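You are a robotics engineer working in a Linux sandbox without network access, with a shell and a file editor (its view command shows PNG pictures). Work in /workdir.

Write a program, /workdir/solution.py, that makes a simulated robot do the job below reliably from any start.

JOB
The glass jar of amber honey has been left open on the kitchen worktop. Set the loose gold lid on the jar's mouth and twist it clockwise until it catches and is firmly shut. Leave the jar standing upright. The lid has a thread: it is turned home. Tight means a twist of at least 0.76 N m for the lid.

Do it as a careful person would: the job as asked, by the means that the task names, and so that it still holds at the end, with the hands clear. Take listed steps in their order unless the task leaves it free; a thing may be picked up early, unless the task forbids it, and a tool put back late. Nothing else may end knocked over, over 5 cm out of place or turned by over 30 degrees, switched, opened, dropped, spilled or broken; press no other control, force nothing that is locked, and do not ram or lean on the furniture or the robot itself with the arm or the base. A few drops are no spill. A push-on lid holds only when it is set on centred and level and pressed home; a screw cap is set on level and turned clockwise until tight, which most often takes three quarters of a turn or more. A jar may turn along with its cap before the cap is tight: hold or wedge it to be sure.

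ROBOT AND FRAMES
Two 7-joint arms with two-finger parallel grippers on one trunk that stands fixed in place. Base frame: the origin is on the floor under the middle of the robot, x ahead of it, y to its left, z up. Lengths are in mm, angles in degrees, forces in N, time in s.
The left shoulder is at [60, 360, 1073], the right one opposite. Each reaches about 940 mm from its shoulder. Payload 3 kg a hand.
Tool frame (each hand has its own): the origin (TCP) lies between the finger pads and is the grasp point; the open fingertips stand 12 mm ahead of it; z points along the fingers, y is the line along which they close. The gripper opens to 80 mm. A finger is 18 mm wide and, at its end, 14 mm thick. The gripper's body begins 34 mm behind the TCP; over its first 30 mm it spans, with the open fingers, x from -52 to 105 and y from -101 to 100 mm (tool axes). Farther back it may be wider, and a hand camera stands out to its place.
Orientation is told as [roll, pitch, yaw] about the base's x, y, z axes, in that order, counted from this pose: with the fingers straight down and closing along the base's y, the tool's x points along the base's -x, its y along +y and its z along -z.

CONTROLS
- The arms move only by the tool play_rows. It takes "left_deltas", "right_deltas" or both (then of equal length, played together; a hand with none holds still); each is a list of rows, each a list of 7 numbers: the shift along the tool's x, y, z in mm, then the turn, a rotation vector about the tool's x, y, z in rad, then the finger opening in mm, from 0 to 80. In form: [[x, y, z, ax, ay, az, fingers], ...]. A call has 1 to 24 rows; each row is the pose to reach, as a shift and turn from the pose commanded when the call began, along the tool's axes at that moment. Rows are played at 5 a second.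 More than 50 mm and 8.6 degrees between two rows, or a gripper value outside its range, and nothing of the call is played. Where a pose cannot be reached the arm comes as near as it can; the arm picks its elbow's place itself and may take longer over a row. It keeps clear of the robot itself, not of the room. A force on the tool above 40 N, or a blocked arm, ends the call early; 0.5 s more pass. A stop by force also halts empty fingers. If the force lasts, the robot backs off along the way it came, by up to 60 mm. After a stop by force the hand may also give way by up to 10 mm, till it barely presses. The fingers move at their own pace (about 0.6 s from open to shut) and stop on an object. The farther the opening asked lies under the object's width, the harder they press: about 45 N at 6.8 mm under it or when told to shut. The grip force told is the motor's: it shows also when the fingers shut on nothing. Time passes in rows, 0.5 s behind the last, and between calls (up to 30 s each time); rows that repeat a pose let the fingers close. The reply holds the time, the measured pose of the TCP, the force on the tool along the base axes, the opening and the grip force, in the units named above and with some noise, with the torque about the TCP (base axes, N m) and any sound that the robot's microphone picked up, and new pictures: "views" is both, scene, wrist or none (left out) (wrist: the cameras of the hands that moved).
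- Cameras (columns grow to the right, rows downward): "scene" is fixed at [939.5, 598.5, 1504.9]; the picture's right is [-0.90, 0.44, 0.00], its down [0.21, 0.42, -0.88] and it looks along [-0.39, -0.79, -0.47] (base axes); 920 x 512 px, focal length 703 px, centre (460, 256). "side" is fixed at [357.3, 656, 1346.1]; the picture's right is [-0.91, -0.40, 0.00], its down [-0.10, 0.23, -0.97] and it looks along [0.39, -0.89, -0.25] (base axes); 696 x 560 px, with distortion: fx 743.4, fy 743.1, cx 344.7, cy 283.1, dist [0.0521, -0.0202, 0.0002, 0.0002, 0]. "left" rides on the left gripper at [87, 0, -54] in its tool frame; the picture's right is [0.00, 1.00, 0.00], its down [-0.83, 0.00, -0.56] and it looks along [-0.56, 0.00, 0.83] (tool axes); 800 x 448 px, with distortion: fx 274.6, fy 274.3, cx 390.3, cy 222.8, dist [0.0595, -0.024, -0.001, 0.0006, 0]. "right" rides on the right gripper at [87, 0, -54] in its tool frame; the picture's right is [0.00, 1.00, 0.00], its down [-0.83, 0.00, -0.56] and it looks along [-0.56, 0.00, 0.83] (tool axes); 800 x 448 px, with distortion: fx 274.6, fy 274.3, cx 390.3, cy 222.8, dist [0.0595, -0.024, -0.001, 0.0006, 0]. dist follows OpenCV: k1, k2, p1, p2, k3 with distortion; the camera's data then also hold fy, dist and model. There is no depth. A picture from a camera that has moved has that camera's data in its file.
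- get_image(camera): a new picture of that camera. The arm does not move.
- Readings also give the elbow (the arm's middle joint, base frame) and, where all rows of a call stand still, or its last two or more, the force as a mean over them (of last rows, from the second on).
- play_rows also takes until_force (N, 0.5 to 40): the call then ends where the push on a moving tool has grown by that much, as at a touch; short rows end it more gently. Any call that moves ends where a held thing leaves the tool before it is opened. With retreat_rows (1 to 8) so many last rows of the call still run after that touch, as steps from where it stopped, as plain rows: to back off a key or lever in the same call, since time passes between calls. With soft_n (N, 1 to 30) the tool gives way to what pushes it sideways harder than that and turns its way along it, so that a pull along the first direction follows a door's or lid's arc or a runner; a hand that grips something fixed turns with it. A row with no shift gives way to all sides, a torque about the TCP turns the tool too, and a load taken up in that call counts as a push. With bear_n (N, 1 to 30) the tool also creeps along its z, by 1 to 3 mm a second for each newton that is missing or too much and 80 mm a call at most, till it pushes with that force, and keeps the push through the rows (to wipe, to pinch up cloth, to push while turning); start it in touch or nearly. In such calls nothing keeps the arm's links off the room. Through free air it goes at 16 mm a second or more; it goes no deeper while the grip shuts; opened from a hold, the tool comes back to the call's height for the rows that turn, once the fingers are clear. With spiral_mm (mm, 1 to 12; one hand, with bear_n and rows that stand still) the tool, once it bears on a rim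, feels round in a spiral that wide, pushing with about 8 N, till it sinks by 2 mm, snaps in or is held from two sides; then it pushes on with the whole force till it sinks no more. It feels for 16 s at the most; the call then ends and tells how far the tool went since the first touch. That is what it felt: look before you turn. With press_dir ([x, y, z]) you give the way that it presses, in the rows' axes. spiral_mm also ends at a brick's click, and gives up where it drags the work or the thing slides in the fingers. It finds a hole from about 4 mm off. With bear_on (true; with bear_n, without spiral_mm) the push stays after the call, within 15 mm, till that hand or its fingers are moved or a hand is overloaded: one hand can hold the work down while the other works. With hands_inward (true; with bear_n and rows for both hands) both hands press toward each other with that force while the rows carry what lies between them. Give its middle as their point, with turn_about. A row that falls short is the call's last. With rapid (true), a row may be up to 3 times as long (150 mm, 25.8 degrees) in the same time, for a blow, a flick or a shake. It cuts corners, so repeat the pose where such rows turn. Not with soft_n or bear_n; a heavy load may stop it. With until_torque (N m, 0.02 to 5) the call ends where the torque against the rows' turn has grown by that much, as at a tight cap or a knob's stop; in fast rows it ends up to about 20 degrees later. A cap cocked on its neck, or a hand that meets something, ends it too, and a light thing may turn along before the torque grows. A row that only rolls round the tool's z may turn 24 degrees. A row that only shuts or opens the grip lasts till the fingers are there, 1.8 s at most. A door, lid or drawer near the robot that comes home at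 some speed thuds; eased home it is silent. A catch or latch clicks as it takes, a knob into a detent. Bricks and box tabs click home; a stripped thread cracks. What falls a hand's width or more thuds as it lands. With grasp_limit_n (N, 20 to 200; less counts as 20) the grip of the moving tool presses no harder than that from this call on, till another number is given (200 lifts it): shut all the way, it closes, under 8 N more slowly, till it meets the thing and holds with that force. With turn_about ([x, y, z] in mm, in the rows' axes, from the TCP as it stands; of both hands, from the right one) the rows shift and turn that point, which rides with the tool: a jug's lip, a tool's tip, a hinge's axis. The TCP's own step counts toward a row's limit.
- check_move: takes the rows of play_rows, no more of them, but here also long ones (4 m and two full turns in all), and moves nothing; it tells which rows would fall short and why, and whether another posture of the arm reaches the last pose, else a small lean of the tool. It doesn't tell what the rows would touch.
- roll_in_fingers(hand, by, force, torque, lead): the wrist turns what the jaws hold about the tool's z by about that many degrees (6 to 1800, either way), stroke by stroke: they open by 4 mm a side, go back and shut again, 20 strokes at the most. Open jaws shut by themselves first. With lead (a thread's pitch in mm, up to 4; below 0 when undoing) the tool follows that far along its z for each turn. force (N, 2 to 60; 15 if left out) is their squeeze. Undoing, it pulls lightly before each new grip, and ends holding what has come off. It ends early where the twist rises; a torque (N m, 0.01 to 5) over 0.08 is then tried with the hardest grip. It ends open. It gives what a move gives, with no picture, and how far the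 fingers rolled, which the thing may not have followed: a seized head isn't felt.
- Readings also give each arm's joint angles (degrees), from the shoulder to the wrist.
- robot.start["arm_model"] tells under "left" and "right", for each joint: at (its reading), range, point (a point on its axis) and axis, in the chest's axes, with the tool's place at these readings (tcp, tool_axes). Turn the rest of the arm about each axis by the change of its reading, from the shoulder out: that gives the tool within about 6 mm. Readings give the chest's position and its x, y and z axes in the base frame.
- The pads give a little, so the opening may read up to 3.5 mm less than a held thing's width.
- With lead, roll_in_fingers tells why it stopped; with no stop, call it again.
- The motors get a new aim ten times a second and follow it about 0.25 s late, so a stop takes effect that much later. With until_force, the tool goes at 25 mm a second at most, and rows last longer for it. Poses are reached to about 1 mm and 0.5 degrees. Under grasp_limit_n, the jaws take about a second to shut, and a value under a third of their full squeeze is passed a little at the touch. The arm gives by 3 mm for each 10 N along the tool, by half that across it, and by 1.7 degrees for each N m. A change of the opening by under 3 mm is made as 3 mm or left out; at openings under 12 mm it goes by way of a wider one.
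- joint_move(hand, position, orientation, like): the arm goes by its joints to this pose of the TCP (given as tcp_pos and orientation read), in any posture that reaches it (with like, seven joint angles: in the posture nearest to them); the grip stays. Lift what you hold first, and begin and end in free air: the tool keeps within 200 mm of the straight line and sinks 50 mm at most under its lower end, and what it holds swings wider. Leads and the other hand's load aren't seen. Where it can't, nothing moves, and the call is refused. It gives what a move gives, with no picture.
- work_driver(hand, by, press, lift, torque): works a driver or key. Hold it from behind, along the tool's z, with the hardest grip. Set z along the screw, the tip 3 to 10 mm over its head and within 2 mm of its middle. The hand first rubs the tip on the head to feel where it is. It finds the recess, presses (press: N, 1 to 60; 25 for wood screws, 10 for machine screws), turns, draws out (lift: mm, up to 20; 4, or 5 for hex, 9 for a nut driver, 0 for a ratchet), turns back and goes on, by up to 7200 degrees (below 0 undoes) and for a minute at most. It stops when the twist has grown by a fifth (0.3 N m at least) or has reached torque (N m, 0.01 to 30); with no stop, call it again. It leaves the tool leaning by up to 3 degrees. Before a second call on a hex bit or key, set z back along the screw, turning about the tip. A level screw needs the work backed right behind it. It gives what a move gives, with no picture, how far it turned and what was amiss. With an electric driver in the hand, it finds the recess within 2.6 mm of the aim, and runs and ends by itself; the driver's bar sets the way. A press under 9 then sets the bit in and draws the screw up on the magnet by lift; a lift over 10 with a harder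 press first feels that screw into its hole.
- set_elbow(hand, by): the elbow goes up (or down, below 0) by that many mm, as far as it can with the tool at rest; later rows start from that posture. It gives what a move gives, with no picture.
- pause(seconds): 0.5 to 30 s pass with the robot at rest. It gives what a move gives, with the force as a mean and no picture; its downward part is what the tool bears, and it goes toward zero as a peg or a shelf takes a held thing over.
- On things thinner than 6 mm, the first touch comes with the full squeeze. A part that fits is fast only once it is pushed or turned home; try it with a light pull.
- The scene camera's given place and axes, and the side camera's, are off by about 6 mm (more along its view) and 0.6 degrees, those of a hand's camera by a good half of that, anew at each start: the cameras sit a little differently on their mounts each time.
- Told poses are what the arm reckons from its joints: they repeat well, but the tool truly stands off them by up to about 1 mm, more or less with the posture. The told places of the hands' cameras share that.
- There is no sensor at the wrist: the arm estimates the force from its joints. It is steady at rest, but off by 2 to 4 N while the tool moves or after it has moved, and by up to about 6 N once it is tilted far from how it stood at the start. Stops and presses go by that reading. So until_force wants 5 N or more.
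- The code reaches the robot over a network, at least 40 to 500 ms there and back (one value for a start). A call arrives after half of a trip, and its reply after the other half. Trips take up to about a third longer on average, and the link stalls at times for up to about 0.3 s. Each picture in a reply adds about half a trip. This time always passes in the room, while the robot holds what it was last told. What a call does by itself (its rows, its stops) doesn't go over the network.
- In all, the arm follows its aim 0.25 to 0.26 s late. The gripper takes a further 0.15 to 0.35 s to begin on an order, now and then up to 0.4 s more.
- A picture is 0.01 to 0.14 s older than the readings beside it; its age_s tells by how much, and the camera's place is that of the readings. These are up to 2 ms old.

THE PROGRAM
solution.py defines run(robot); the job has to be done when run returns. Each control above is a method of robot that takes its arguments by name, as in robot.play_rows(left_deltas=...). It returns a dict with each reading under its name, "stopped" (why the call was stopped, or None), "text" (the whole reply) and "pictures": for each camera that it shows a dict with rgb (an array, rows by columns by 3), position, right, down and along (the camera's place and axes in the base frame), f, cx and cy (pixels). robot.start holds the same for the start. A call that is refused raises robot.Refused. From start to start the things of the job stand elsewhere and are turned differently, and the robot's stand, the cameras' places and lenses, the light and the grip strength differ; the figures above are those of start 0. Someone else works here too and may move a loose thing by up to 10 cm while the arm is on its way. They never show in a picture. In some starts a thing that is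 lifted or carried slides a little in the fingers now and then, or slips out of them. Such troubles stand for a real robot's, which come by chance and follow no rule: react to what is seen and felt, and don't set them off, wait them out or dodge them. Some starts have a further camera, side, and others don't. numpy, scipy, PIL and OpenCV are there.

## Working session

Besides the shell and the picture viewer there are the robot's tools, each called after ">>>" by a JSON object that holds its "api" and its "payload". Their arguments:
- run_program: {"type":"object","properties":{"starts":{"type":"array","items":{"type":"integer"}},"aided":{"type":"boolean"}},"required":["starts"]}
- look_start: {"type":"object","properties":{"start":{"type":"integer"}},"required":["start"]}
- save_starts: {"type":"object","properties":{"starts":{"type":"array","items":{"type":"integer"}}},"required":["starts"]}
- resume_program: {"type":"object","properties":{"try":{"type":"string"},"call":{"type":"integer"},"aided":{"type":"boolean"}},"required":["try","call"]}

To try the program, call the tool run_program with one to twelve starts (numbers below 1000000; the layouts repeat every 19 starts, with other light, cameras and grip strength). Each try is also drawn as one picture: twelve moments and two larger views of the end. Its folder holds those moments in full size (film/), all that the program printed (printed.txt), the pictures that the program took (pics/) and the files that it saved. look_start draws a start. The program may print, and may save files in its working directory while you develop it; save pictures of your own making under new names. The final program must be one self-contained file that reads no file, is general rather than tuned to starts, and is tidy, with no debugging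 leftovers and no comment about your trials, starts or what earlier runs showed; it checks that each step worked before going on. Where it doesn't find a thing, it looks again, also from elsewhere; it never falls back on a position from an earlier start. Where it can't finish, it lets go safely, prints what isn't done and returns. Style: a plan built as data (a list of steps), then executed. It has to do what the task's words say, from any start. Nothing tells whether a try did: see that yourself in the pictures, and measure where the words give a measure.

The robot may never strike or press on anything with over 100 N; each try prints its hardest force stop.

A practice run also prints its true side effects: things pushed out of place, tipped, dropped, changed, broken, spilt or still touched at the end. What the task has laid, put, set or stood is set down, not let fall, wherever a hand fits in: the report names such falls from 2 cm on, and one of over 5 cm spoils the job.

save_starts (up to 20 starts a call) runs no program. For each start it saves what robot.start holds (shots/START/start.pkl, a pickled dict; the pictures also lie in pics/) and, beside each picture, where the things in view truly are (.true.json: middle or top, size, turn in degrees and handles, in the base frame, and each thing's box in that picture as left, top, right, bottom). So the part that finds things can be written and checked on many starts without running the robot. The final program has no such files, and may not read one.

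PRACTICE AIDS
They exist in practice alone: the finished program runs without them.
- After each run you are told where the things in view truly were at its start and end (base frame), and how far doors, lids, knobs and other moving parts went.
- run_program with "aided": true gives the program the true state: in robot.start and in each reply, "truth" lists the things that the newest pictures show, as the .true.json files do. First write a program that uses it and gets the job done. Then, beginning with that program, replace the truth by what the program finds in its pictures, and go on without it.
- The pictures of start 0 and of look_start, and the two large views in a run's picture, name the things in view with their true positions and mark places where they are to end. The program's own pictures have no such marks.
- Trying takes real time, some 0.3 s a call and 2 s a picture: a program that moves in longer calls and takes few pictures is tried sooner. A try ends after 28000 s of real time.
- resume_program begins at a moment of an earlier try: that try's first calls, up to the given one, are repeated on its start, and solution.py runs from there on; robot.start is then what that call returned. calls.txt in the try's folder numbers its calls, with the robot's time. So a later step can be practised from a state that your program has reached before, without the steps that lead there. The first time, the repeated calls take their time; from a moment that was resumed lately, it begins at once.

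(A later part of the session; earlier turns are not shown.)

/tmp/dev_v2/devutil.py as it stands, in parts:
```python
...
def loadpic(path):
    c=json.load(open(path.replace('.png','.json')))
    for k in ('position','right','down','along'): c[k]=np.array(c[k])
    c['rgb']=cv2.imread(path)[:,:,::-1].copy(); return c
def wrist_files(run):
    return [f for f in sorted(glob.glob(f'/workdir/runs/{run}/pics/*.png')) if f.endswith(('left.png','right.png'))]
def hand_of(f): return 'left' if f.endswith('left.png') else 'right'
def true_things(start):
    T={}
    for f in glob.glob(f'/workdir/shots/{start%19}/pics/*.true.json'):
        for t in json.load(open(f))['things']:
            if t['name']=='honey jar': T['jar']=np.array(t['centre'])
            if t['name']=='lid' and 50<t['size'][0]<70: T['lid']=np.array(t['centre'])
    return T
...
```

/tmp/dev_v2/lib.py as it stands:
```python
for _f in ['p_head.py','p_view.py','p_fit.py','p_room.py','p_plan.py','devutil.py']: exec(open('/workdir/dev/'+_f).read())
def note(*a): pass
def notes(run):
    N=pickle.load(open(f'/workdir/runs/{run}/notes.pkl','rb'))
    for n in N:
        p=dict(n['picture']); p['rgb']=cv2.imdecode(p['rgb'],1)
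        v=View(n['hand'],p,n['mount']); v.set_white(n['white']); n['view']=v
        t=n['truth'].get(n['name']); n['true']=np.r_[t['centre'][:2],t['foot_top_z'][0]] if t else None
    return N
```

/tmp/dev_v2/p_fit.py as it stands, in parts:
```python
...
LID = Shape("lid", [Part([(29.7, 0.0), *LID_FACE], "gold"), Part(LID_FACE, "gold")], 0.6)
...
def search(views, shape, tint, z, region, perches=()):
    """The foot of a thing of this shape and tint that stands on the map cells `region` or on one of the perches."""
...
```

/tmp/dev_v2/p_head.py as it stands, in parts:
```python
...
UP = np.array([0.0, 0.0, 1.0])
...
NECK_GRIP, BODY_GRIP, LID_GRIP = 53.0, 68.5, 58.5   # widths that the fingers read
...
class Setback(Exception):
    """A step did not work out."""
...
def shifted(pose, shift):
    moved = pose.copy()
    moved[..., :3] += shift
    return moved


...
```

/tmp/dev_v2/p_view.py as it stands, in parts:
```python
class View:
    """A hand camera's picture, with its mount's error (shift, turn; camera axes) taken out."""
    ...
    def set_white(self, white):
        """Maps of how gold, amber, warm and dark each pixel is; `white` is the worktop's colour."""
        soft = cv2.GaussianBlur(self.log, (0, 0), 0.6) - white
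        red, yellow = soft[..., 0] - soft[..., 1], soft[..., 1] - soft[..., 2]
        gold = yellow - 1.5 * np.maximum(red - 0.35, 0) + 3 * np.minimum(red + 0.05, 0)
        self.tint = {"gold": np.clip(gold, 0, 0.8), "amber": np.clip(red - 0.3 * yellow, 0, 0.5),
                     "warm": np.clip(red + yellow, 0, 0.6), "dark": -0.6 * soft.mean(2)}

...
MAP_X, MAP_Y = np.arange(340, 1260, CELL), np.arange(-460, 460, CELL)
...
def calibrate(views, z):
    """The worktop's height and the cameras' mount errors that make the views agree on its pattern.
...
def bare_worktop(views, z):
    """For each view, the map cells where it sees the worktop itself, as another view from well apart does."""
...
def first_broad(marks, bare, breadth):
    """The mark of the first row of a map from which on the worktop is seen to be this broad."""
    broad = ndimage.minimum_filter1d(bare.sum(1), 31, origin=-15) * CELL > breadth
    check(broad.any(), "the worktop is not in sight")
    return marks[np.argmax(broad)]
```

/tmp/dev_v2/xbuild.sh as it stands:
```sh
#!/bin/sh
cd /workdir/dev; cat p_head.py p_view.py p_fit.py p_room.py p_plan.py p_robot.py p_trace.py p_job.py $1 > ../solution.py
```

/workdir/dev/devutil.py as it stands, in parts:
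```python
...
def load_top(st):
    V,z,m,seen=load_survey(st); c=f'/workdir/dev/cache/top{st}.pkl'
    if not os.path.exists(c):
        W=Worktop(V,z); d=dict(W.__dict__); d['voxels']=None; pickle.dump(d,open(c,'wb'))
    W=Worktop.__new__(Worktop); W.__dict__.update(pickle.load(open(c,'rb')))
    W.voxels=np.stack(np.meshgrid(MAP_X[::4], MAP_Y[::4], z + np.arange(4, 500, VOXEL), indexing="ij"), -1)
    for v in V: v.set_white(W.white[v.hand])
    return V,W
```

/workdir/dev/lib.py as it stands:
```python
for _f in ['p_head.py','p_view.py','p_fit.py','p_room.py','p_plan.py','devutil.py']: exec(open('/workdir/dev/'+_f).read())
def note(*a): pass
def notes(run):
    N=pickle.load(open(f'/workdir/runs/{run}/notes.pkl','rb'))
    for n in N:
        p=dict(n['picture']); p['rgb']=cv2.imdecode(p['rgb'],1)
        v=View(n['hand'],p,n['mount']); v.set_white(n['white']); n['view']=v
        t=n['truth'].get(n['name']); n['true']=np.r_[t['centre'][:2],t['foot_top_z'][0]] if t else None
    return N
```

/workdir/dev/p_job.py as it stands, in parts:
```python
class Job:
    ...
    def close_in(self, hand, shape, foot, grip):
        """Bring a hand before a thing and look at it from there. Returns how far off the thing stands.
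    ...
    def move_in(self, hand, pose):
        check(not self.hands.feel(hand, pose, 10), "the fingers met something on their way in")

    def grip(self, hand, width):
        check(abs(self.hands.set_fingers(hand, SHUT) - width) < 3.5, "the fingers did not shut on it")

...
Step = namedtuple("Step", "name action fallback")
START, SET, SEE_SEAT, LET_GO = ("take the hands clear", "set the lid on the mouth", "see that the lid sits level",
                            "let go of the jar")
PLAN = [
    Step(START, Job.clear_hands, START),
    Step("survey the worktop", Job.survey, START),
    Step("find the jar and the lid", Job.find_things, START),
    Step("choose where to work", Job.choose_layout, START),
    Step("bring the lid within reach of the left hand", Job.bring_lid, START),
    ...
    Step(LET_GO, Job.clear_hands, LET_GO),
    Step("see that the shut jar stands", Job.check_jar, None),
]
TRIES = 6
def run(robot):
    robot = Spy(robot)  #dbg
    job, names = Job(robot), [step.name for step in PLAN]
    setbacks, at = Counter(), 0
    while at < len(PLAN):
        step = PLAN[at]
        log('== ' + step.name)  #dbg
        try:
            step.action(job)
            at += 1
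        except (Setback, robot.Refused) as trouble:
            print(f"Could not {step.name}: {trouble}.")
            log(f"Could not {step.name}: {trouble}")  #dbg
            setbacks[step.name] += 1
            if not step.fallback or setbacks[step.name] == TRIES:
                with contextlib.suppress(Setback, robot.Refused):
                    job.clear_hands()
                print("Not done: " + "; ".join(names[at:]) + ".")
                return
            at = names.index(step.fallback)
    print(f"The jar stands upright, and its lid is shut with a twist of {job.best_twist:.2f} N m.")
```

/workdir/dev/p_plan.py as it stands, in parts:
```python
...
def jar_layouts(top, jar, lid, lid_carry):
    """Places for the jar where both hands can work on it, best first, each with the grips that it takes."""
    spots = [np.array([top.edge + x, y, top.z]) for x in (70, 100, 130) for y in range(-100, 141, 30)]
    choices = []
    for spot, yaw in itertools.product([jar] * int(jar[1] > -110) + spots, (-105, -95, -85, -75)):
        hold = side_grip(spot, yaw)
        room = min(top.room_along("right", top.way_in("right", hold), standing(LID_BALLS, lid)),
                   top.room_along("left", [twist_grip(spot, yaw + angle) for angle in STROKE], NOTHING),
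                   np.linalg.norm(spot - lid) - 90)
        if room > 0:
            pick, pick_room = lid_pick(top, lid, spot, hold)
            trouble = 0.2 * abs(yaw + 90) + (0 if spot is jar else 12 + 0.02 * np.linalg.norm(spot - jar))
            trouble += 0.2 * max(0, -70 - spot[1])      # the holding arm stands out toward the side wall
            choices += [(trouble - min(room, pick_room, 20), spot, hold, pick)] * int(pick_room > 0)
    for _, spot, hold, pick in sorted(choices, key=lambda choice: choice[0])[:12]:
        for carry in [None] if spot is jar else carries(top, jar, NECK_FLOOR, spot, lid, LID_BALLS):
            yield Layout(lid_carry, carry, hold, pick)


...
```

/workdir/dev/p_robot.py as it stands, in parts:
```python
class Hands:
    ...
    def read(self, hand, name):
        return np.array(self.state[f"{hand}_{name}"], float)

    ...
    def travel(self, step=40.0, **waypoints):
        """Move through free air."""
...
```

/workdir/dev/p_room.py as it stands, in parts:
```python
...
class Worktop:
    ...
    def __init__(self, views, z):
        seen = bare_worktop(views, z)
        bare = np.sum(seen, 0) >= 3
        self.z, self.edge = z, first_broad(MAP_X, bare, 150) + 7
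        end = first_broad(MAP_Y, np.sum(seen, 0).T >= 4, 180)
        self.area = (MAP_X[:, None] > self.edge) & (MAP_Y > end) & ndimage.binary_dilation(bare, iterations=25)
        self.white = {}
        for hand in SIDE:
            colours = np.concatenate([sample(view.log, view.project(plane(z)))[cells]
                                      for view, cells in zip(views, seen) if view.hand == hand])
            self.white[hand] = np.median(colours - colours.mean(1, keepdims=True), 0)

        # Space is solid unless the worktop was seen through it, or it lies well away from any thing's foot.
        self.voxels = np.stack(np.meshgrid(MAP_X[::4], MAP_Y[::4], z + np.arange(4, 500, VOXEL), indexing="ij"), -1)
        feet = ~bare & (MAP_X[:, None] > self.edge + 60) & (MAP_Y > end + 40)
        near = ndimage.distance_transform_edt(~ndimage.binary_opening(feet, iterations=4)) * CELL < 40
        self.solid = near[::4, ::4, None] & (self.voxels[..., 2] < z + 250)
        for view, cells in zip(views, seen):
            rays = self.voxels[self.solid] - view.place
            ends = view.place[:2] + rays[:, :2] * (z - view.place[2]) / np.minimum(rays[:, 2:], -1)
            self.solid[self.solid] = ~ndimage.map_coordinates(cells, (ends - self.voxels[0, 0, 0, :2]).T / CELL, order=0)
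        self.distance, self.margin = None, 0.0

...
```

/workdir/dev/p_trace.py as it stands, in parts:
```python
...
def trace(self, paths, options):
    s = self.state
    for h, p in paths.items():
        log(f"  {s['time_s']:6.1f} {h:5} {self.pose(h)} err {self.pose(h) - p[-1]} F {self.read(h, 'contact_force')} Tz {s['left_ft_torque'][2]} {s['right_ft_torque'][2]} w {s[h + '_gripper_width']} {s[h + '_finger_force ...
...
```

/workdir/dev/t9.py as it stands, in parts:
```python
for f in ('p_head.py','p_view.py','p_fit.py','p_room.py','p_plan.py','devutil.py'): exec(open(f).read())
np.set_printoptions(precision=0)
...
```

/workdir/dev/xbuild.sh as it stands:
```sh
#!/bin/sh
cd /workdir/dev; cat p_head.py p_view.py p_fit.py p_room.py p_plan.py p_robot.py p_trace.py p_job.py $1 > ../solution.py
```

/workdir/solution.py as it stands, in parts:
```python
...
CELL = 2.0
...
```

```bash
cd /workdir/dev; cat > t27.py <<'E'
exec(open('lib.py').read())
import re
for d in sorted(glob.glob('/workdir/runs/0[12]*_start*')):
    if not os.path.exists(d+'/trace.txt'): continue
    st=int(d.split('start')[1]); T=true_things(st); out={}
    for l in open(d+'/trace.txt'):
        m=re.search(r'SEE (find|see) (jar|lid) \[([^\]]*)\]',l)
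        if m and (m[1],m[2]) not in out:
            out[m[1],m[2]]=np.linalg.norm(np.array(m[3].split(),float)[:2]-T[m[2]][:2])
    if out and max(out.values())>5: print(os.path.basename(d),{k:round(v) for k,v in out.items()})
print('done')
E
python3 t27.py; ls /workdir/runs | wc -l; cat p_fit.py
```

```text
done
88


# A part is the hull of some circles (radius, height over the thing's foot) and the tint in which it stands out.
# Its outline counts where it faces down by less than `dip`, and may be blurred over `blur` mm.
Part = namedtuple("Part", "rings tint dip blur", defaults=[1.0, 2.0])
# A shape is seen where at least the share `enough` of its parts' outlines lies on clear edges.
Shape = namedtuple("Shape", "name parts enough")

HONEY, LID_FACE = [(34.5, 55.0), (33.0, 59.0)], [(29.7, 12.0), (28.0, 14.0)]
RIM = Shape("jar's mouth", [Part([(27.0, 94.5), (26.4, 95.6), (25.4, RIM_HEIGHT)], "dark", 0.15, 0.5)], 0.58)
JAR = Shape("jar", [Part(HONEY, "warm"), Part([(31.0, 0.0), (34.5, 6.0), *HONEY], "warm"), *RIM.parts], 0.35)
LID = Shape("lid", [Part([(29.7, 0.0), *LID_FACE], "gold"), Part(LID_FACE, "gold")], 0.6)

Sighting = namedtuple("Sighting", "foot axis share")


def outline(view, part, foot, axes=np.eye(3), count=120):
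    """Points on a part's silhouette, and the directions that lead out of it across the line of sight."""
    angle = np.linspace(0, 2 * np.pi, 72, endpoint=False)
    points = foot + np.concatenate([np.c_[r * np.cos(angle), r * np.sin(angle), np.full(72, h)]
                                    for r, h in part.rings]) @ axes.T
    sight = unit(points.mean(0) - view.place)
    across = np.linalg.svd(sight[None])[2][1:]
    flat = (points - view.place) @ across.T / ((points - view.place) @ sight)[:, None]
    corners = cv2.convexHull((1e3 * flat).astype(np.float32), returnPoints=False).ravel()
    corners = np.r_[corners, corners[0]]
    run = np.r_[0, np.cumsum(np.linalg.norm(np.diff(flat[corners], axis=0), axis=1))]
    marks = np.linspace(0, run[-1], count, endpoint=False)
    edge = np.stack([np.interp(marks, run, points[corners, k]) for k in range(3)], 1)
    out = unit(np.cross(np.roll(edge, -1, 0) - np.roll(edge, 1, 0), edge - view.place))
    out *= np.sign(np.sum(out * (edge - edge.mean(0))))
    counts = out[:, 2] > -part.dip
    return edge[None, counts], out[counts]


def contrast(view, part, edge, out, gap):
    """How much more of the part's tint lies just inside these edge points than just outside."""
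    inner, outer = view.project(edge - gap * out), view.project(edge + gap * out)
    tint = view.tint[part.tint]
    return np.clip(sample(tint, inner) - sample(tint, outer), -0.3, 0.3) * (inner[..., 0] >= 0) * (outer[..., 0] >= 0)


def share_seen(views, shape, foot, axes):
    """The share of a shape's outline that lies on clear edges, in the better half of the views."""
    shares = [np.mean([np.mean(contrast(view, part, *outline(view, part, foot, axes),
                                        max(part.blur, 1.6 * view.pixel_size(foot))) > 0.15) for part in shape.parts])
              for view in views]
    return np.mean(sorted(shares)[len(views) // 2:])


def fit(views, shape, foot, moves, span):
    """Fit a shape's outline within `span` of a place. `moves` lists the shifts and turns that it may make."""
    axes = np.eye(3)
    pairs = list(itertools.product(views, shape.parts))
    for stride, count in ((span / 6, 6), (span / 24, 4)):
        steps = range(-count, count + 1)
        shifts = stride * np.array(list(itertools.product(steps, steps, steps if moves is FREE else [0])))
        total = 0
        for view, part in pairs:
            edge, out = outline(view, part, foot)
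            total += contrast(view, part, edge + shifts[:, None], out, max(stride, 2 * view.pixel_size(foot))).sum(1)
        foot = foot + shifts[np.argmax(total)]
    for reach in (3.0, 2.0, 1.2, 0.8, 0.8):
        slopes, offsets, weights = [], [], []
        for view, part in pairs:
            edge, out = outline(view, part, foot, axes)
            pixel = view.pixel_size(foot)
            along = np.linspace(-1, 1, 41) * max(reach, 3 * pixel)
            profile = contrast(view, part, edge + along[:, None, None] * out, out, 1.5 * pixel)
            profile = ndimage.gaussian_filter(profile, (3.0, 0.6), mode=("nearest", "wrap"))
            best = profile.argmax(0)
            offsets.append(along[best])
            weights.append(np.clip(profile.max(0) / 0.08 - 0.4, 0, 1) * (best > 0) * (best < 40)
                           / (1 + (2 * along[best] / along[-1]) ** 2) ** 2)
            slopes.append(np.c_[out, np.cross(edge[0] - foot, out)] @ moves.T)
        slope, offset, weight = map(np.concatenate, (slopes, offsets, weights))
        step = np.linalg.solve(slope.T @ (slope * weight[:, None]) + 0.05 * np.eye(len(moves)),
                               slope.T @ (offset * weight)) @ moves
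        foot, axes = foot + step[:3], turn(step[3:]) @ axes
    return Sighting(foot, axes[:, 2], share_seen(views, shape, foot, axes))


def search(views, shape, tint, z, region, perches=()):
    """The foot of a thing of this shape and tint that stands on the map cells `region` or on one of the perches."""
    height = shape.parts[0].rings[-1][1] - 3
    cells = plane(z + height, 2)
    votes = sum(sample(view.tint[tint], view.project(cells)) for view in views) / len(views)
    votes = cv2.GaussianBlur(votes, (0, 0), 4) * region[::2, ::2]
    peaks = np.argwhere((votes == ndimage.maximum_filter(votes, 11)) & (votes > 0.04))
    sightings = [fit(views, shape, cells[i, j] - height * UP, LEVEL, 36)
                 for i, j in sorted(peaks, key=lambda peak: -votes[tuple(peak)])[:5]]
    sightings += [fit(views, shape, perch, FREE, 15) for perch in perches]
    note(None, 'find', None, shape, max(sightings, key=lambda sighting: sighting.share, default=None))  #dbg
    check(any(sighting.share > shape.enough for sighting in sightings), f"the {shape.name} is not to be seen")
    return max(sightings, key=lambda sighting: sighting.share).foot
```

```bash
cd /workdir/dev; cat x_lid.py x_carry.py; ls ../runs | cut -d_ -f1 | uniq -c; grep -l "left the tool" ../runs/*/trace.txt ../runs/*/printed.txt; grep -h "left the tool" ../runs/*/trace.txt | cut -c1-170
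```

```text
def run(robot):
    r = Spy(robot); h = Hands(r); h.opening['right'] = SHUT
    def look(tag=''):
        rep = r.get_image(camera='left'); t = TRUTH.get('lid'); p = h.pose('left')
        print(tag, h.state['time_s'], p[:3], h.read('left','gripper_width'), t['centre'], np.array(t['centre']) - p[:3], t['tilt'], t['yaw'])
    home = np.array([740., 70, 910])
    look()
    for k in range(10):
        t = TRUTH['lid']
        if t['tilt'] > 5 or np.linalg.norm(np.array(t['centre'])[:2] - home[:2]) > 100: break
        g = top_grips(np.r_[t['centre'][:2], 910], 1.5, [-15], [22])[0]
        h.travel(step=20, left=[shifted(g, 40 * UP)]); h.feel('left', g, 10); h.set_fingers('left', SHUT); look('grip')
        a = top_grips(home, 1.5, [-15], [22])[0]
        try:
            for j in range(4):
                h.travel(step=25, left=[shifted(a, [0, 0, 108]), shifted(a, [-50, -30, 108]), shifted(a, [0, 30, 108]), shifted(a, [0, 0, 108])]); look('round')
            h.travel(step=25, left=[shifted(a, 15 * UP)]); h.feel('left', shifted(a, -2 * UP), 6)
        except Setback as e: print(str(e)[:100]); look('lost')
        h.set_fingers('left', OPEN); look('open')

def run(robot):
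    r = Spy(robot); h = Hands(r)
    def look(tag=''):
        rep = r.get_image(camera='right'); t = TRUTH.get('jar'); p = h.pose('right')
        print(tag, h.state['time_s'], p[:3], h.read('right','contact_force')[2], h.read('right','gripper_width'), np.array(t['centre']) - p[:3], t['tilt'], t['yaw'])
    p0 = h.pose('right'); foot = np.r_[p0[:2], 910]
    for floor in (80, 77, 74, 71):
        g = top_grips(foot, floor, [0], [0])[0]
        h.travel(step=6, right=[g]); h.set_fingers('right', SHUT); look(floor); h.set_fingers('right', OPEN)
    g = top_grips(foot, 77, [0], [0])[0]
    for k in range(3):
        t = TRUTH['jar']; g[:2] = t['centre'][:2]
        h.travel(step=6, right=[g]); h.set_fingers('right', SHUT); look('grip')
        try:
            h.travel(step=12, right=[shifted(g, 25 * UP)]); look('up')
            for d in (-50, -100, -50, 0):
                h.travel(step=12, right=[shifted(g, [d, 0, 25])]); look(d)
            h.feel('right', shifted(g, -5 * UP), 6); look('down')
        except Setback as e: print(e); look('lost')
        h.set_fingers('right', OPEN); look('open')
      1 002
      1 003
      1 004
      1 005
      1 006
      3 007
     10 008
      9 009
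      1 010
      4 011
      8 012
      1 013
      1 014
      1 015
      1 016
      1 017
      4 018
      6 019
     12 020
      7 021
      1 022
      1 023
     12 024
../runs/010_start2/trace.txt
../runs/015_start2/trace.txt
../runs/018_start7/trace.txt
../runs/019_start16/trace.txt
../runs/019_start17/trace.txt
../runs/020_start103/trace.txt
../runs/021_start18/trace.txt
../runs/021_start7/trace.txt
../runs/024_start202/trace.txt
../runs/024_start207/trace.txt
../runs/010_start2/printed.txt
../runs/015_start2/printed.txt
../runs/018_start7/printed.txt
../runs/019_start16/printed.txt
../runs/019_start17/printed.txt
../runs/020_start103/printed.txt
../runs/021_start18/printed.txt
../runs/021_start7/printed.txt
../runs/024_start202/printed.txt
../runs/024_start207/printed.txt
    44.6 right [ 726.1 -113.7 1012.5   -0.1    9.9] err [ 51.1 -13.7  -1.2  -0.1  -0.1] F [ 1.2 -0.8 -2.4] Tz -0.01 -0.06 w 0.0 0.0 stopped in row 9 (right hand): the hel
Could not bring the jar within reach of both hands: the move was stopped: stopped in row 9 (right hand): the held thing left the tool; the commanded pose is now the measu
   108.2 right [ 706.7 -131.3 1024.1    0.2    0.2] err [ 6.7 -0.3  0.1  0.2  0.2] F [-1.2  1.  -1. ] Tz -0.07 -0.03 w 0.0 28.3 stopped in row 5 (right hand): the held th
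    50.1 right [ 676.4 -104.  1022.2   -0.1    0. ] err [ 1.4 -4.  -0.1 -0.1  0. ] F [ 0.3 -0.1 -0.5] Tz -0.06 0.04 w 32.0 0.0 stopped in row 10 (right hand): the held th
Could not bring the jar within reach of both hands: the move was stopped: stopped in row 10 (right hand): the held thing left the tool; the commanded pose is now the meas
    49.6 right [ 754.4  -81.3 1025.3    0.    30. ] err [ 49.4 -11.3  -0.1   0.    0. ] F [-0.6 -1.5  1.3] Tz -0.21 -0.04 w 0.0 4.8 stopped in row 12 (right hand): the he
Could not bring the jar within reach of both hands: the move was stopped: stopped in row 12 (right hand): the held thing left the tool; the commanded pose is now the meas
   100.7 right [ 727.3  -74.8 1023.6   14.9   10.2] err [20.3 -4.8 -0.3 -0.1  0.2] F [ 0.6 -0.4  0.2] Tz -0.09 0.0 w 0.0 32.4 stopped in row 8 (right hand): the held thin
Could not bring the jar within reach of both hands: the move was stopped: stopped in row 8 (right hand): the held thing left the tool; the commanded pose is now the measu
    42.5 right [ 744.6 -126.2 1024.5    0.3   10.3] err [ 49.6 -26.2  -0.9   0.3   0.3] F [ 0.5 -1.2  1.2] Tz -0.08 -0.07 w 0.0 33.3 stopped in row 8 (right hand): the he
Could not bring the jar within reach of both hands: the move was stopped: stopped in row 8 (right hand): the held thing left the tool; the commanded pose is now the measu
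    47.0 right [ 723.8   14.7 1027.    30.4   29.9] err [76.8 54.7  0.5  0.4 -0.1] F [-0.1  0.3  0.3] Tz 0.07 -0.06 w 0.0 37.0 stopped in row 10 (right hand): the held th
Could not bring the jar within reach of both hands: the move was stopped: stopped in row 10 (right hand): the held thing left the tool; the commanded pose is now the meas
    50.1 right [ 582.2  -99.3 1022.3   -0.4    0.3] err [ 7.2  0.7 -0.5 -0.4  0.3] F [ 0.2 -0.5  0.6] Tz -0.13 -0.06 w 40.5 0.1 stopped in row 8 (right hand): the held th
Could not bring the jar within reach of both hands: the move was stopped: stopped in row 8 (right hand): the held thing left the tool; the commanded pose is now the measu
   134.7 right [ 673.4 -100.2 1020.    -0.4   -0.1] err [ 0.4 -0.2 -2.1 -0.4 -0.1] F [ 0.6  0.1 -0.5] Tz -0.02 -0.1 w 11.9 0.1 stopped in row 11 (right hand): the held th
Could not bring the jar within reach of both hands: the move was stopped: stopped in row 11 (right hand): the held thing left the tool; the commanded pose is now the meas
    48.0 right [ 757.7  -77.  1025.     0.1   30.3] err [62.7 -7.   0.2  0.1  0.3] F [-0.1  1.2  1.1] Tz 0.02 -0.01 w 43.2 0.0 E [ 269 -296 1315] J [ 13  28  12  96 -32  
Could not bring the jar within reach of both hands: the move was stopped: stopped in row 11 (right hand): the held thing left the tool; the commanded pose is now the meas
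    51.6 right [ 772.6 -132.6 1026.8    0.3    9.8] err [ 79.6 -62.6   0.4   0.3  -0.2] F [-1.5 -3.6  0.4] Tz 0.16 0.19 w 0.0 35.0 E [ 297 -306 1291] J [  8  34  13  80 -
Could not bring the jar within reach of both hands: the move was stopped: stopped in row 6 (right hand): the held thing left the tool; the commanded pose is now the measu
```

```bash
cd /workdir/dev; nproc; cat > t28.py <<'E'
exec(open('lib.py').read())
from multiprocessing import Pool
def one(d):
    run=os.path.basename(d)
    V=[View(hand_of(f),loadpic(f),np.zeros(6)) for f in wrist_files(run)[:10]]
    z,m=calibrate(V,905); s=np.sum(bare_worktop(V,z),0)
    return run,int(run.split('start')[1])%19,round(z,1),first_broad(MAP_X,s>=3,150),first_broad(MAP_Y,s.T>=4,180)
cv2.setNumThreads(1)
with Pool(4) as p:
    for r in p.map(one,sorted(glob.glob('/workdir/runs/02[04]_*'))): print(*r)
E
time python3 t28.py
```

```text
2
020_start100 5 909.8 468.0 -408.0
020_start101 6 909.0 568.0 -414.0
020_start102 7 909.7 564.0 -424.0
020_start103 8 911.1 512.0 -406.0
020_start104 9 909.1 618.0 -412.0
020_start105 10 911.0 570.0 -408.0
020_start106 11 909.4 568.0 -460.0
020_start107 12 909.8 616.0 -420.0
020_start108 13 912.5 508.0 -410.0
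020_start109 14 912.8 470.0 -410.0
020_start110 15 911.5 568.0 -436.0
020_start111 16 908.3 570.0 -410.0
024_start200 10 911.4 568.0 -408.0
024_start201 11 908.8 570.0 -460.0
024_start202 12 909.1 618.0 -414.0
024_start203 13 912.9 512.0 -408.0
024_start204 14 911.3 468.0 -408.0
024_start205 15 909.1 568.0 -412.0
024_start206 16 909.9 568.0 -414.0
024_start207 17 912.2 618.0 -414.0
024_start208 18 910.7 470.0 -412.0
024_start209 0 909.2 618.0 -416.0
024_start210 1 910.0 568.0 -416.0
024_start211 2 910.0 568.0 -460.0
real	1m31.588s
user	2m55.233s
sys	0m5.615s
```

```bash
cd /workdir/dev; cp -r /workdir/dev /tmp/dev_v3 2>/dev/null; python3 - <<'E'
def sub(f,a,b):
    s=open(f).read(); assert s.count(a)==1,(f,a,s.count(a)); open(f,'w').write(s.replace(a,b))
sub('p_room.py','''        self.white = {}
''','''        # The work stays near the robot's middle, and leaves the holding arm room where a wall ends the worktop.
        self.work_y = max(end + 335, -70.0)
        self.white = {}
''')
sub('p_plan.py','''    spots = [np.array([top.edge + x, y, top.z]) for x in (70, 100, 130) for y in range(-100, 141, 30)]
    choices = []
    for spot, yaw in itertools.product([jar] * int(jar[1] > -110) + spots, (-105, -95, -85, -75)):
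''','''    spots = [jar] if jar[1] > top.work_y - 40 else []
    spots += [np.array([top.edge + x, top.work_y + y, top.z]) for x in (70, 100, 130) for y in range(-30, 211, 30)]
    choices = []
    for spot, yaw in itertools.product(spots, (-105, -95, -85, -75)):
''')
sub('p_plan.py','''            trouble = 0.2 * abs(yaw + 90) + (0 if spot is jar else 12 + 0.02 * np.linalg.norm(spot - jar))
            trouble += 0.2 * max(0, -70 - spot[1])      # the holding arm stands out toward the side wall
            choices += [(trouble - min(room, pick_room, 20), spot, hold, pick)] * int(pick_room > 0)
''','''            trouble = 0.2 * abs(yaw + 90) + 0.2 * max(0, top.work_y - spot[1])
            trouble += 0 if spot is jar else 12 + 0.02 * np.linalg.norm(spot - jar)
            if pick_room > 0:
                choices.append((trouble - min(room, pick_room, 20), spot, hold, pick))
''')
sub('devutil.py',"    for v in V: v.set_white(W.white[v.hand])","    W.work_y=-70.\n    for v in V: v.set_white(W.white[v.hand])")
sub('p_job.py','''Job.check_jar, None)''','''Job.check_jar, START)''')
sub('p_job.py','''        except (Setback, robot.Refused) as trouble:''','''        except troubles as trouble:''')
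sub('p_job.py','''            if not step.fallback or setbacks[step.name] == TRIES:
                with contextlib.suppress(Setback, robot.Refused):''','''            if setbacks[step.name] == TRIES:
                with contextlib.suppress(*troubles):''')
sub('p_job.py','''    setbacks, at = Counter(), 0
''','''    troubles = (Setback, robot.Refused, ValueError, cv2.error)     # the last two: pictures that give no measure
    setbacks, at = Counter(), 0
''')
sub('p_job.py','''START, SET, SEE_SEAT, LET_GO = ("take the hands clear", "set the lid on the mouth", "see that the lid sits level",
                            "let go of the jar")
''','''START, SET = "take the hands clear", "set the lid on the mouth"
SEE_SEAT, LET_GO = "see that the lid sits level", "let go of the jar"
''')
s=open('p_head.py').read()
open('p_head.py','w').write('''"""Screw the loose gold lid onto the honey jar.

The hand cameras survey the worktop and find the jar and the lid by their outlines. The jar is brought to a
free place that both hands reach. The right hand holds its body and watches its mouth, while the left hand
sets the lid on and turns it home, stroke by stroke, until the twist read at both wrists says that it is tight.

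Lengths are in mm and angles in degrees. A thing's place is its foot, the middle of its underside.
"""
'''+s)
E
cat > final.sh <<'E'
#!/bin/sh
cd /workdir/dev; cat p_head.py p_view.py p_fit.py p_room.py p_plan.py p_robot.py p_job.py | grep -v '#dbg' > ../solution.py
python3 -m pyflakes ../solution.py; python3 -m pycodestyle --max-line-length=120 ../solution.py; python3 -m py_compile ../solution.py
awk 'length>120{print FILENAME": "FNR": "length}' ../solution.py; wc ../solution.py
E
chmod +x final.sh; ./final.sh; python3 t9.py | cut -c1-150
```

```text
../solution.py: 379: 121
  911  5594 45060 ../solution.py
0 625.0 jar [755. -74.] lid [822.  40.] hold [695. -75. 962. -95. -82.] pick [-15.  22.] carry ('right', array([ 0., 10.]), array([-30.,   2.,  18.]))
1 575.0 jar [726. -59.] lid [730. 106.] hold [726. -64. 960. -85. -82.] pick [-15.  22.] carry None [24. 45.  0.] 1.0
2 575.0 jar [ 799. -131.] lid [730.  71.] hold [645. -75. 960. -95. -82.] pick [ 0. 22.] carry ('right', array([ 0., 10.]), array([-77.,  30.,  18.]))
3 521.0 jar [803. 113.] lid [680. 140.] hold [651. -45. 961. -95. -82.] pick [ 0. 22.] carry ('left', array([45., 30.]), array([-76., -76.,  18.])) [ 
4 575.0 jar [806.  76.] lid [688.  40.] hold [705. -75. 961. -85. -82.] pick [-60.  22.] carry ('right', array([15., 40.]), array([-18., -96.,  18.]))
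5 477.0 jar [600. -65.] lid [499.  40.] hold [ 599.  -70.  961. -105.  -82.] pick [-75.  22.] carry None [24. 21.  0.] 0.8
6 573.0 jar [823.  55.] lid [730.  -2.] hold [643. -75. 961. -95. -82.] pick [-90.  22.] carry ('right', array([15., 40.]), array([ -22., -161.,   18.
7 575.0 jar [ 705. -181.] lid [768.  40.] hold [645. -75. 960. -95. -82.] pick [-30.  22.] carry ('right', array([0., 0.]), array([-30.,  56.,  18.]))
8 525.0 jar [791.  65.] lid [570.  40.] hold [625. -75. 959. -95. -82.] pick [-75.  22.] carry ('right', array([30., 30.]), array([-83., -68.,  18.]))
9 625.0 jar [798. -79.] lid [662.  40.] hold [695. -75. 962. -95. -82.] pick [-75.  22.] carry ('right', array([ 0., 20.]), array([-52.,   4.,  18.]))
10 575.0 jar [757. -52.] lid [786.  40.] hold [ 644.  -75.  960. -105.  -82.] pick [-15.  22.] carry ('right', array([ 0., 10.]), array([-56.,  -9.,  
11 575.0 jar [ 835. -115.] lid [730. 125.] hold [705. -75. 960. -85. -82.] pick [-15.  22.] carry ('right', array([ 0., 20.]), array([-65.,  22.,  18.
12 625.0 jar [843. -86.] lid [849.  40.] hold [695. -75. 961. -95. -82.] pick [-15.  30.] carry ('right', array([ 0., 30.]), array([-74.,   8.,  18.])
13 523.0 jar [ 748. -163.] lid [680.  90.] hold [653. -75. 962. -95. -82.] pick [-15.  22.] carry ('right', array([ 0., 20.]), array([-48.,  46.,  18.
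14 475.0 jar [755.  -7.] lid [571.  40.] hold [605. -75. 960. -95. -82.] pick [-75.  22.] carry ('left', array([ 0., 20.]), array([-75., -32.,  18.]))
15 575.0 jar [ 881. -119.] lid [730.  86.] hold [705. -75. 960. -85. -82.] pick [-15.  22.] carry ('right', array([ 0., 40.]), array([-88.,  24.,  18.
16 575.0 jar [ 851. -103.] lid [730. 143.] hold [705. -75. 960. -85. -82.] pick [ 0. 22.] carry ('right', array([ 0., 30.]), array([-73.,  16.,  18.])
17 625.0 jar [ 801. -155.] lid [861.  40.] hold [695. -75. 962. -95. -82.] pick [-15.  30.] carry ('right', array([ 0., 10.]), array([-53.,  42.,  18.
18 475.0 jar [ 626. -100.] lid [531.  40.] hold [575. -75. 961. -95. -82.] pick [-75.  22.] carry ('right', array([0., 0.]), array([-26.,  15.,  18.])
python3.13: No module named pyflakes
python3.13: No module named pycodestyle
```

```bash
cd /workdir/dev; python3 - <<'E'
def sub(f,a,b):
    s=open(f).read(); assert s.count(a)==1,(f,a,s.count(a)); open(f,'w').write(s.replace(a,b))
sub('p_room.py','''            self.solid[self.solid] = ~ndimage.map_coordinates(cells, (ends - self.voxels[0, 0, 0, :2]).T / CELL, order=0)
''','''            ends = (ends - [MAP_X[0], MAP_Y[0]]) / CELL
            self.solid[self.solid] = ~ndimage.map_coordinates(cells, ends.T, order=0)
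''')
E
sed -i '/pyflakes/c\python3 -m py_compile ../solution.py' final.sh; ./final.sh
python3 - <<'E'
import ast,builtins,re
src=open('/workdir/solution.py').read(); t=ast.parse(src)
stored={n.id for n in ast.walk(t) if isinstance(n,ast.Name) and isinstance(n.ctx,ast.Store)}|{n.name for n in ast.walk(t) if isinstance(n,(ast.FunctionDef,ast.ClassDef))}|{a.arg for n in ast.walk(t) if isinstance(n,ast.arguments) for a in n.args+n.kwonlyargs+[x for x in (n.vararg,n.kwarg) if x]}|{(a.asname or a.name) for n in ast.walk(t) if isinstance(n,(ast.Import,ast.ImportFrom)) for a in n.names}|{n.name for n in ast.walk(t) if isinstance(n,ast.ExceptHandler)}
loaded={n.id for n in ast.walk(t) if isinstance(n,ast.Name) and isinstance(n.ctx,ast.Load)}
attrs={n.attr for n in ast.walk(t) if isinstance(n,ast.Attribute) and isinstance(n.ctx,ast.Load)}
print('undefined',loaded-stored-set(dir(builtins)))
print('unused',stored-loaded-attrs)
print('unused attrs',{n.attr for n in ast.walk(t) if isinstance(n,ast.Attribute) and isinstance(n.ctx,ast.Store)}-attrs)
print(re.findall(r'truth|open\(|pickle|dbg|trace|note\(',src))
E
sed -n 1,90p ../solution.py; grep -n '#' ../solution.py | cut -c1-170; tail -50 ../solution.py
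```

```text
  912  5595 45080 ../solution.py
undefined set()
unused {'__init__', '_'}
unused attrs set()
[]
"""Screw the loose gold lid onto the honey jar.

The hand cameras survey the worktop and find the jar and the lid by their outlines. The jar is brought to a
free place that both hands reach. The right hand holds its body and watches its mouth, while the left hand
sets the lid on and turns it home, stroke by stroke, until the twist read at both wrists says that it is tight.

Lengths are in mm and angles in degrees. A thing's place is its foot, the middle of its underside.
"""
import contextlib
import itertools
from collections import Counter, namedtuple

import cv2
import numpy as np
from scipy import ndimage
from scipy.spatial.transform import Rotation

UP = np.array([0.0, 0.0, 1.0])
FINGERS_DOWN = np.diag([-1.0, 1.0, -1.0])
SIDE = {"left": 1, "right": -1}
OPEN, AJAR, SHUT = 80.0, 72.0, 0.0
LEVEL, UPRIGHT, FREE = np.eye(6)[:2], np.eye(6)[:3], np.eye(6)[:5]

RIM_HEIGHT = 96.0           # of the jar's mouth over its foot
SEAT_DEPTH = 7.5            # how far the lid sinks over the mouth before its thread takes
SEAT = (RIM_HEIGHT - SEAT_DEPTH) * UP
TIGHT = 0.76                # N m
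TWIST_SURE, TWIST_AIM = TIGHT + 0.22, TIGHT + 0.4   # the arms read a twist only roughly
NECK_GRIP, BODY_GRIP, LID_GRIP = 53.0, 68.5, 58.5   # widths that the fingers read
STAND_OFF = 80.0            # how far back from a grip a hand stops to look
TWIST_TILT = 22.0           # keeps the twisting hand off the holding hand's camera
STROKE = (45.0, -25.0)      # yaws of the twisting hand against the holding hand


class Setback(Exception):
    """A step did not work out."""


def check(condition, complaint):
    if not condition:
        raise Setback(complaint)


def unit(vectors):
    return vectors / np.linalg.norm(vectors, axis=-1, keepdims=True)


def turn(vector):
    """Rotation matrix of a rotation vector (rad)."""
    return cv2.Rodrigues(np.asarray(vector, float))[0]


def attitude(pose):
    """Tool axes of poses (x, y, z, yaw, tilt).

    At yaw 0 the camera is on the robot's side of the hand; a tilt above 0 lowers the camera.
    """
    angles = pose[..., 3:].reshape(-1, 2) * [1, -1]
    return Rotation.from_euler("ZY", angles, degrees=True).as_matrix().reshape(*pose.shape[:-1], 3, 3) @ FINGERS_DOWN


def pose_at(place, yaw, tilt):
    return np.array([*place, yaw, tilt], float)


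def shifted(pose, shift):
    moved = pose.copy()
    moved[..., :3] += shift
    return moved


def backed(pose, distance):
    """The pose that lies this far back along the fingers."""
    return shifted(pose, -distance * attitude(pose)[..., 2])


def through(start, waypoints, step=40.0, angle=7.0):
    """Evenly spaced poses along straight lines from just after start through the waypoints."""
    path = []
    for a, b in zip([start, *waypoints], waypoints):
        count = max(1, np.linalg.norm((b - a)[:3]) / step, np.linalg.norm((b - a)[3:]) / angle)
        path += list(np.linspace(a, b, int(np.ceil(count)) + 1)[1:])
    return path

class View:
    """A hand camera's picture, with its mount's error (shift, turn; camera axes) taken out."""

    def __init__(self, hand, picture, mount):
        self.hand, self.picture = hand, picture
        self.told = np.array([picture[k] for k in ("right", "down", "along")], float).T
24:RIM_HEIGHT = 96.0           # of the jar's mouth over its foot
25:SEAT_DEPTH = 7.5            # how far the lid sinks over the mouth before its thread takes
27:TIGHT = 0.76                # N m
28:TWIST_SURE, TWIST_AIM = TIGHT + 0.22, TIGHT + 0.4   # the arms read a twist only roughly
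29:NECK_GRIP, BODY_GRIP, LID_GRIP = 53.0, 68.5, 58.5   # widths that the fingers read
30:STAND_OFF = 80.0            # how far back from a grip a hand stops to look
31:TWIST_TILT = 22.0           # keeps the twisting hand off the holding hand's camera
32:STROKE = (45.0, -25.0)      # yaws of the twisting hand against the holding hand
236:# A part is the hull of some circles (radius, height over the thing's foot) and the tint in which it stands out.
237:# Its outline counts where it faces down by less than `dip`, and may be blurred over `blur` mm.
239:# A shape is seen where at least the share `enough` of its parts' outlines lies on clear edges.
330:# The open hand and its wrist as balls: x, y, z in the tool's axes, and radius.
363:        # The work stays near the robot's middle, and leaves the holding arm room where a wall ends the worktop.
371:        # Space is solid unless the worktop was seen through it, or it lies well away from any thing's foot.
389:        # Wall cupboards hang over the back of a worktop.
422:# Things as balls: x, y, z from the foot, and radius.
426:MARGINS = (10.0, 3.0)       # kept from other things: a wide one where that can be had
427:NECK_FLOOR, LID_FLOOR = RIM_HEIGHT - 13, 3.0        # how near to a thing's foot the fingertips come
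428:CARRY = 18.0 * UP           # low, but the jar cannot drag while its neck is still between the fingers
628:        self.jar = self.lid = None      # their feet
631:    # Looking
665:    # Handling
736:    # Steps
871:# After a setback the work goes on with the step `fallback`.
896:    troubles = (Setback, robot.Refused, ValueError, cv2.error)     # the last two: pictures that give no measure
    def check_jar(self):
        views = [self.view(hand) for hand in SIDE]
        for view in views:
            view.set_white(self.top.white[view.hand])
        seen = fit(views, LID, self.lid, UPRIGHT, 15)
        check(seen.share > LID.enough and abs(seen.foot[2] - self.lid[2]) < 12, "it is not seen where it was left")


# After a setback the work goes on with the step `fallback`.
Step = namedtuple("Step", "name action fallback")
START, SET = "take the hands clear", "set the lid on the mouth"
SEE_SEAT, LET_GO = "see that the lid sits level", "let go of the jar"
PLAN = [
    Step(START, Job.clear_hands, START),
    Step("survey the worktop", Job.survey, START),
    Step("find the jar and the lid", Job.find_things, START),
    Step("choose where to work", Job.choose_layout, START),
    Step("bring the lid within reach of the left hand", Job.bring_lid, START),
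    Step("bring the jar within reach of both hands", Job.bring_jar, START),
    Step("hold the jar", Job.hold_jar, START),
    Step("bring the lid over the jar", Job.pick_lid, START),
    Step(SET, Job.set_lid, START),
    Step(SEE_SEAT, Job.check_seat, SET),
    Step("turn the lid until it catches", Job.turn_home, SEE_SEAT),
    Step("tighten the lid", Job.tighten, SEE_SEAT),
    Step(LET_GO, Job.clear_hands, LET_GO),
    Step("see that the shut jar stands", Job.check_jar, START),
]
TRIES = 6


def run(robot):
    job, names = Job(robot), [step.name for step in PLAN]
    troubles = (Setback, robot.Refused, ValueError, cv2.error)     # the last two: pictures that give no measure
    setbacks, at = Counter(), 0
    while at < len(PLAN):
        step = PLAN[at]
        try:
            step.action(job)
            at += 1
        except troubles as trouble:
            print(f"Could not {step.name}: {trouble}.")
            setbacks[step.name] += 1
            if setbacks[step.name] == TRIES:
                with contextlib.suppress(*troubles):
                    job.clear_hands()
                print("Not done: " + "; ".join(names[at:]) + ".")
                return
            at = names.index(step.fallback)
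    print(f"The jar stands upright, and its lid is shut with a twist of {job.best_twist:.2f} N m.")
```

```bash
cd /workdir/dev; sed -i '1i\\' p_view.py; sed -i 's|^LEVEL, UPRIGHT, FREE = .*|LEVEL, UPRIGHT, FREE = np.eye(6)[:2], np.eye(6)[:3], np.eye(6)[:5]      # the shifts and turns that a fit may make|' p_head.py
cat > x_fault2.py <<'E'

_run = run
def swap(name, f):
    i = [s.name for s in PLAN].index(name); old = PLAN[i].action
    PLAN[i] = PLAN[i]._replace(action=lambda job: f(job, old)); return i
def run(robot):
    global TRIES
    key = [round(t['centre'][0]) for t in robot.start['truth'] if t['name'] == 'honey jar'][0]
    n = Counter()
    def once(k): n[k] += 1; return n[k] == 1
    if key == 726:
        def f(job, old):
            if once('c'): raise Setback('injected')
            old(job)
        swap('see that the shut jar stands', f)
    if key == 600:
        TRIES = 2
        def f(job, old): raise ValueError('injected')
        swap('set the lid on the mouth', f)
    if key == 803:
        def f(job, old):
            if once('d'):
                pick = job.layout.pick; off = job.close_in("left", LID, job.lid, pick); job.move_in("left", shifted(pick, off)); job.grip("left", LID_GRIP)
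                job.hands.travel(left=[shifted(pick, 108 * UP)]); raise Setback('injected with the lid in the air')
            old(job)
        swap('bring the lid over the jar', f)
    _run(robot)
E
./xbuild.sh x_fault2.py
```

```text
(no output)
```

>>> {"api": "run_program", "payload": {"starts": [1,5,3], "aided": true}}

```text
start 1: the program ran to its end; ended at 246 s after 134 calls; force stops 0; side effects: none; picture: runs/025_start1/film.png
truly, at the start (base frame, mm): honey jar middle [726.0, -59.0, 958.0], turned -179.0 degrees; lid middle [838.0, 230.0, 1111.0], turned -100.0 degrees; shelf stable milk carton middle [838.0, 230.0, 1011.0], turned -100.0 degrees; lid middle [730.0, 106.0, 917.0], turned 90.0 degrees; kettle lid middle [1029.0, 65.0, 1125.0], turned to -0.0 degrees (shut 0.0, open 82.0); kettle switch middle [931.0, 12.0, 948.0], turned to 0.0 degrees (shut 0.0, open 14.0)
truly, at the end (base frame, mm): honey jar middle [726.0, -60.0, 958.0], turned 178.0 degrees; lid middle [838.0, 230.0, 1111.0], turned -100.0 degrees; lid middle [726.0, -60.0, 1003.0], turned 146.0 degrees; shelf stable milk carton middle [838.0, 230.0, 1011.0], turned -100.0 degrees; tumbler middle [950.0, -264.0, 956.0], turned 90.0 degrees
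truly, parts that move: kettle lid turns from 0 (shut) to 82 (open) degrees: -0 at the start, -0 to -0 on the way, -0 at the end; kettle switch turns from 0 (shut) to 14 (open) degrees: 0 at the start, 0 to 0 on the way, 0 at the end
Could not see that the shut jar stands: injected.
The jar stands upright, and its lid is shut with a twist of 1.40 N m.

start 5: the program ran to its end; ended at 173 s after 84 calls; force stops 0; side effects: none; picture: runs/025_start5/film.png
truly, at the start (base frame, mm): honey jar middle [600.0, -65.0, 958.0], turned 179.0 degrees; lid middle [738.0, 230.0, 1111.0], turned -100.0 degrees; wall cupboard light button middle [833.0, 400.0, 1406.0], slid to -0.0 (shut 0.0, open 2.0); shelf stable milk carton middle [738.0, 230.0, 1011.0], turned -100.0 degrees; tumbler middle [719.0, -330.0, 956.0], turned 90.0 degrees; lid middle [847.0, -270.0, 1030.0], turned -80.0 degrees; lid middle [499.0, 40.0, 917.0], turned 90.0 degrees; kettle lid middle [928.0, 65.0, 1125.0], turned to -0.0 degrees (shut 0.0, open 82.0); cocoa tin middle [847.0, -270.0, 973.0], turned -80.0 degrees
truly, at the end (base frame, mm): honey jar middle [602.0, -65.0, 958.0], turned 179.0 degrees; lid middle [738.0, 230.0, 1111.0], turned -100.0 degrees; lid middle [602.0, -65.0, 1005.0], turned 85.0 degrees; shelf stable milk carton middle [738.0, 230.0, 1011.0], turned -100.0 degrees; tumbler middle [719.0, -330.0, 956.0], turned 90.0 degrees; lid middle [847.0, -270.0, 1030.0], turned -80.0 degrees; cocoa tin middle [847.0, -270.0, 973.0], turned -80.0 degrees
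truly, parts that move: wall cupboard light button slides from 0 (shut) to 2 (open) mm: -0 at the start, -0 to -0 on the way, -0 at the end; kettle lid turns from 0 (shut) to 82 (open) degrees: -0 at the start, -0 to -0 on the way, -0 at the end; kettle switch turns from 0 (shut) to 14 (open) degrees: 0 at the start, 0 to 0 on the way, 0 at the end; kitchen unit cupboard door turns from 0 (shut) to 94 (open) degrees: 0 at the start, 0 to 0 on the way, 0 at the end
Could not set the lid on the mouth: injected.
Could not hold the jar: the jar has been moved.
Could not hold the jar: the jar has been moved.
Not done: hold the jar; bring the lid over the jar; set the lid on the mouth; see that the lid sits level; turn the lid until it catches; tighten the lid; let go of the jar; see that the shut jar stands.

start 3: the program ran to its end; ended at 281 s after 145 calls; force stops 0; side effects: none; picture: runs/025_start3/film.png
truly, at the start (base frame, mm): honey jar middle [803.0, 113.0, 958.0], turned -7.0 degrees; lid middle [788.0, 230.0, 1111.0], turned -100.0 degrees; shelf stable milk carton middle [788.0, 230.0, 1011.0], turned -100.0 degrees; lid middle [680.0, 140.0, 917.0], turned 90.0 degrees
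truly, at the end (base frame, mm): honey jar middle [649.0, -44.0, 958.0], turned -8.0 degrees; lid middle [788.0, 230.0, 1111.0], turned -100.0 degrees; lid middle [649.0, -44.0, 1003.0], turned 116.0 degrees; shelf stable milk carton middle [788.0, 230.0, 1011.0], turned -100.0 degrees
truly, parts that move: kettle lid turns from 0 (shut) to 82 (open) degrees: -0 at the start, -0 to -0 on the way, -0 at the end; kettle switch turns from 0 (shut) to 14 (open) degrees: 0 at the start, 0 to 0 on the way, 0 at the end
Could not bring the lid over the jar: injected with the lid in the air.
The jar stands upright, and its lid is shut with a twist of 1.30 N m.
```

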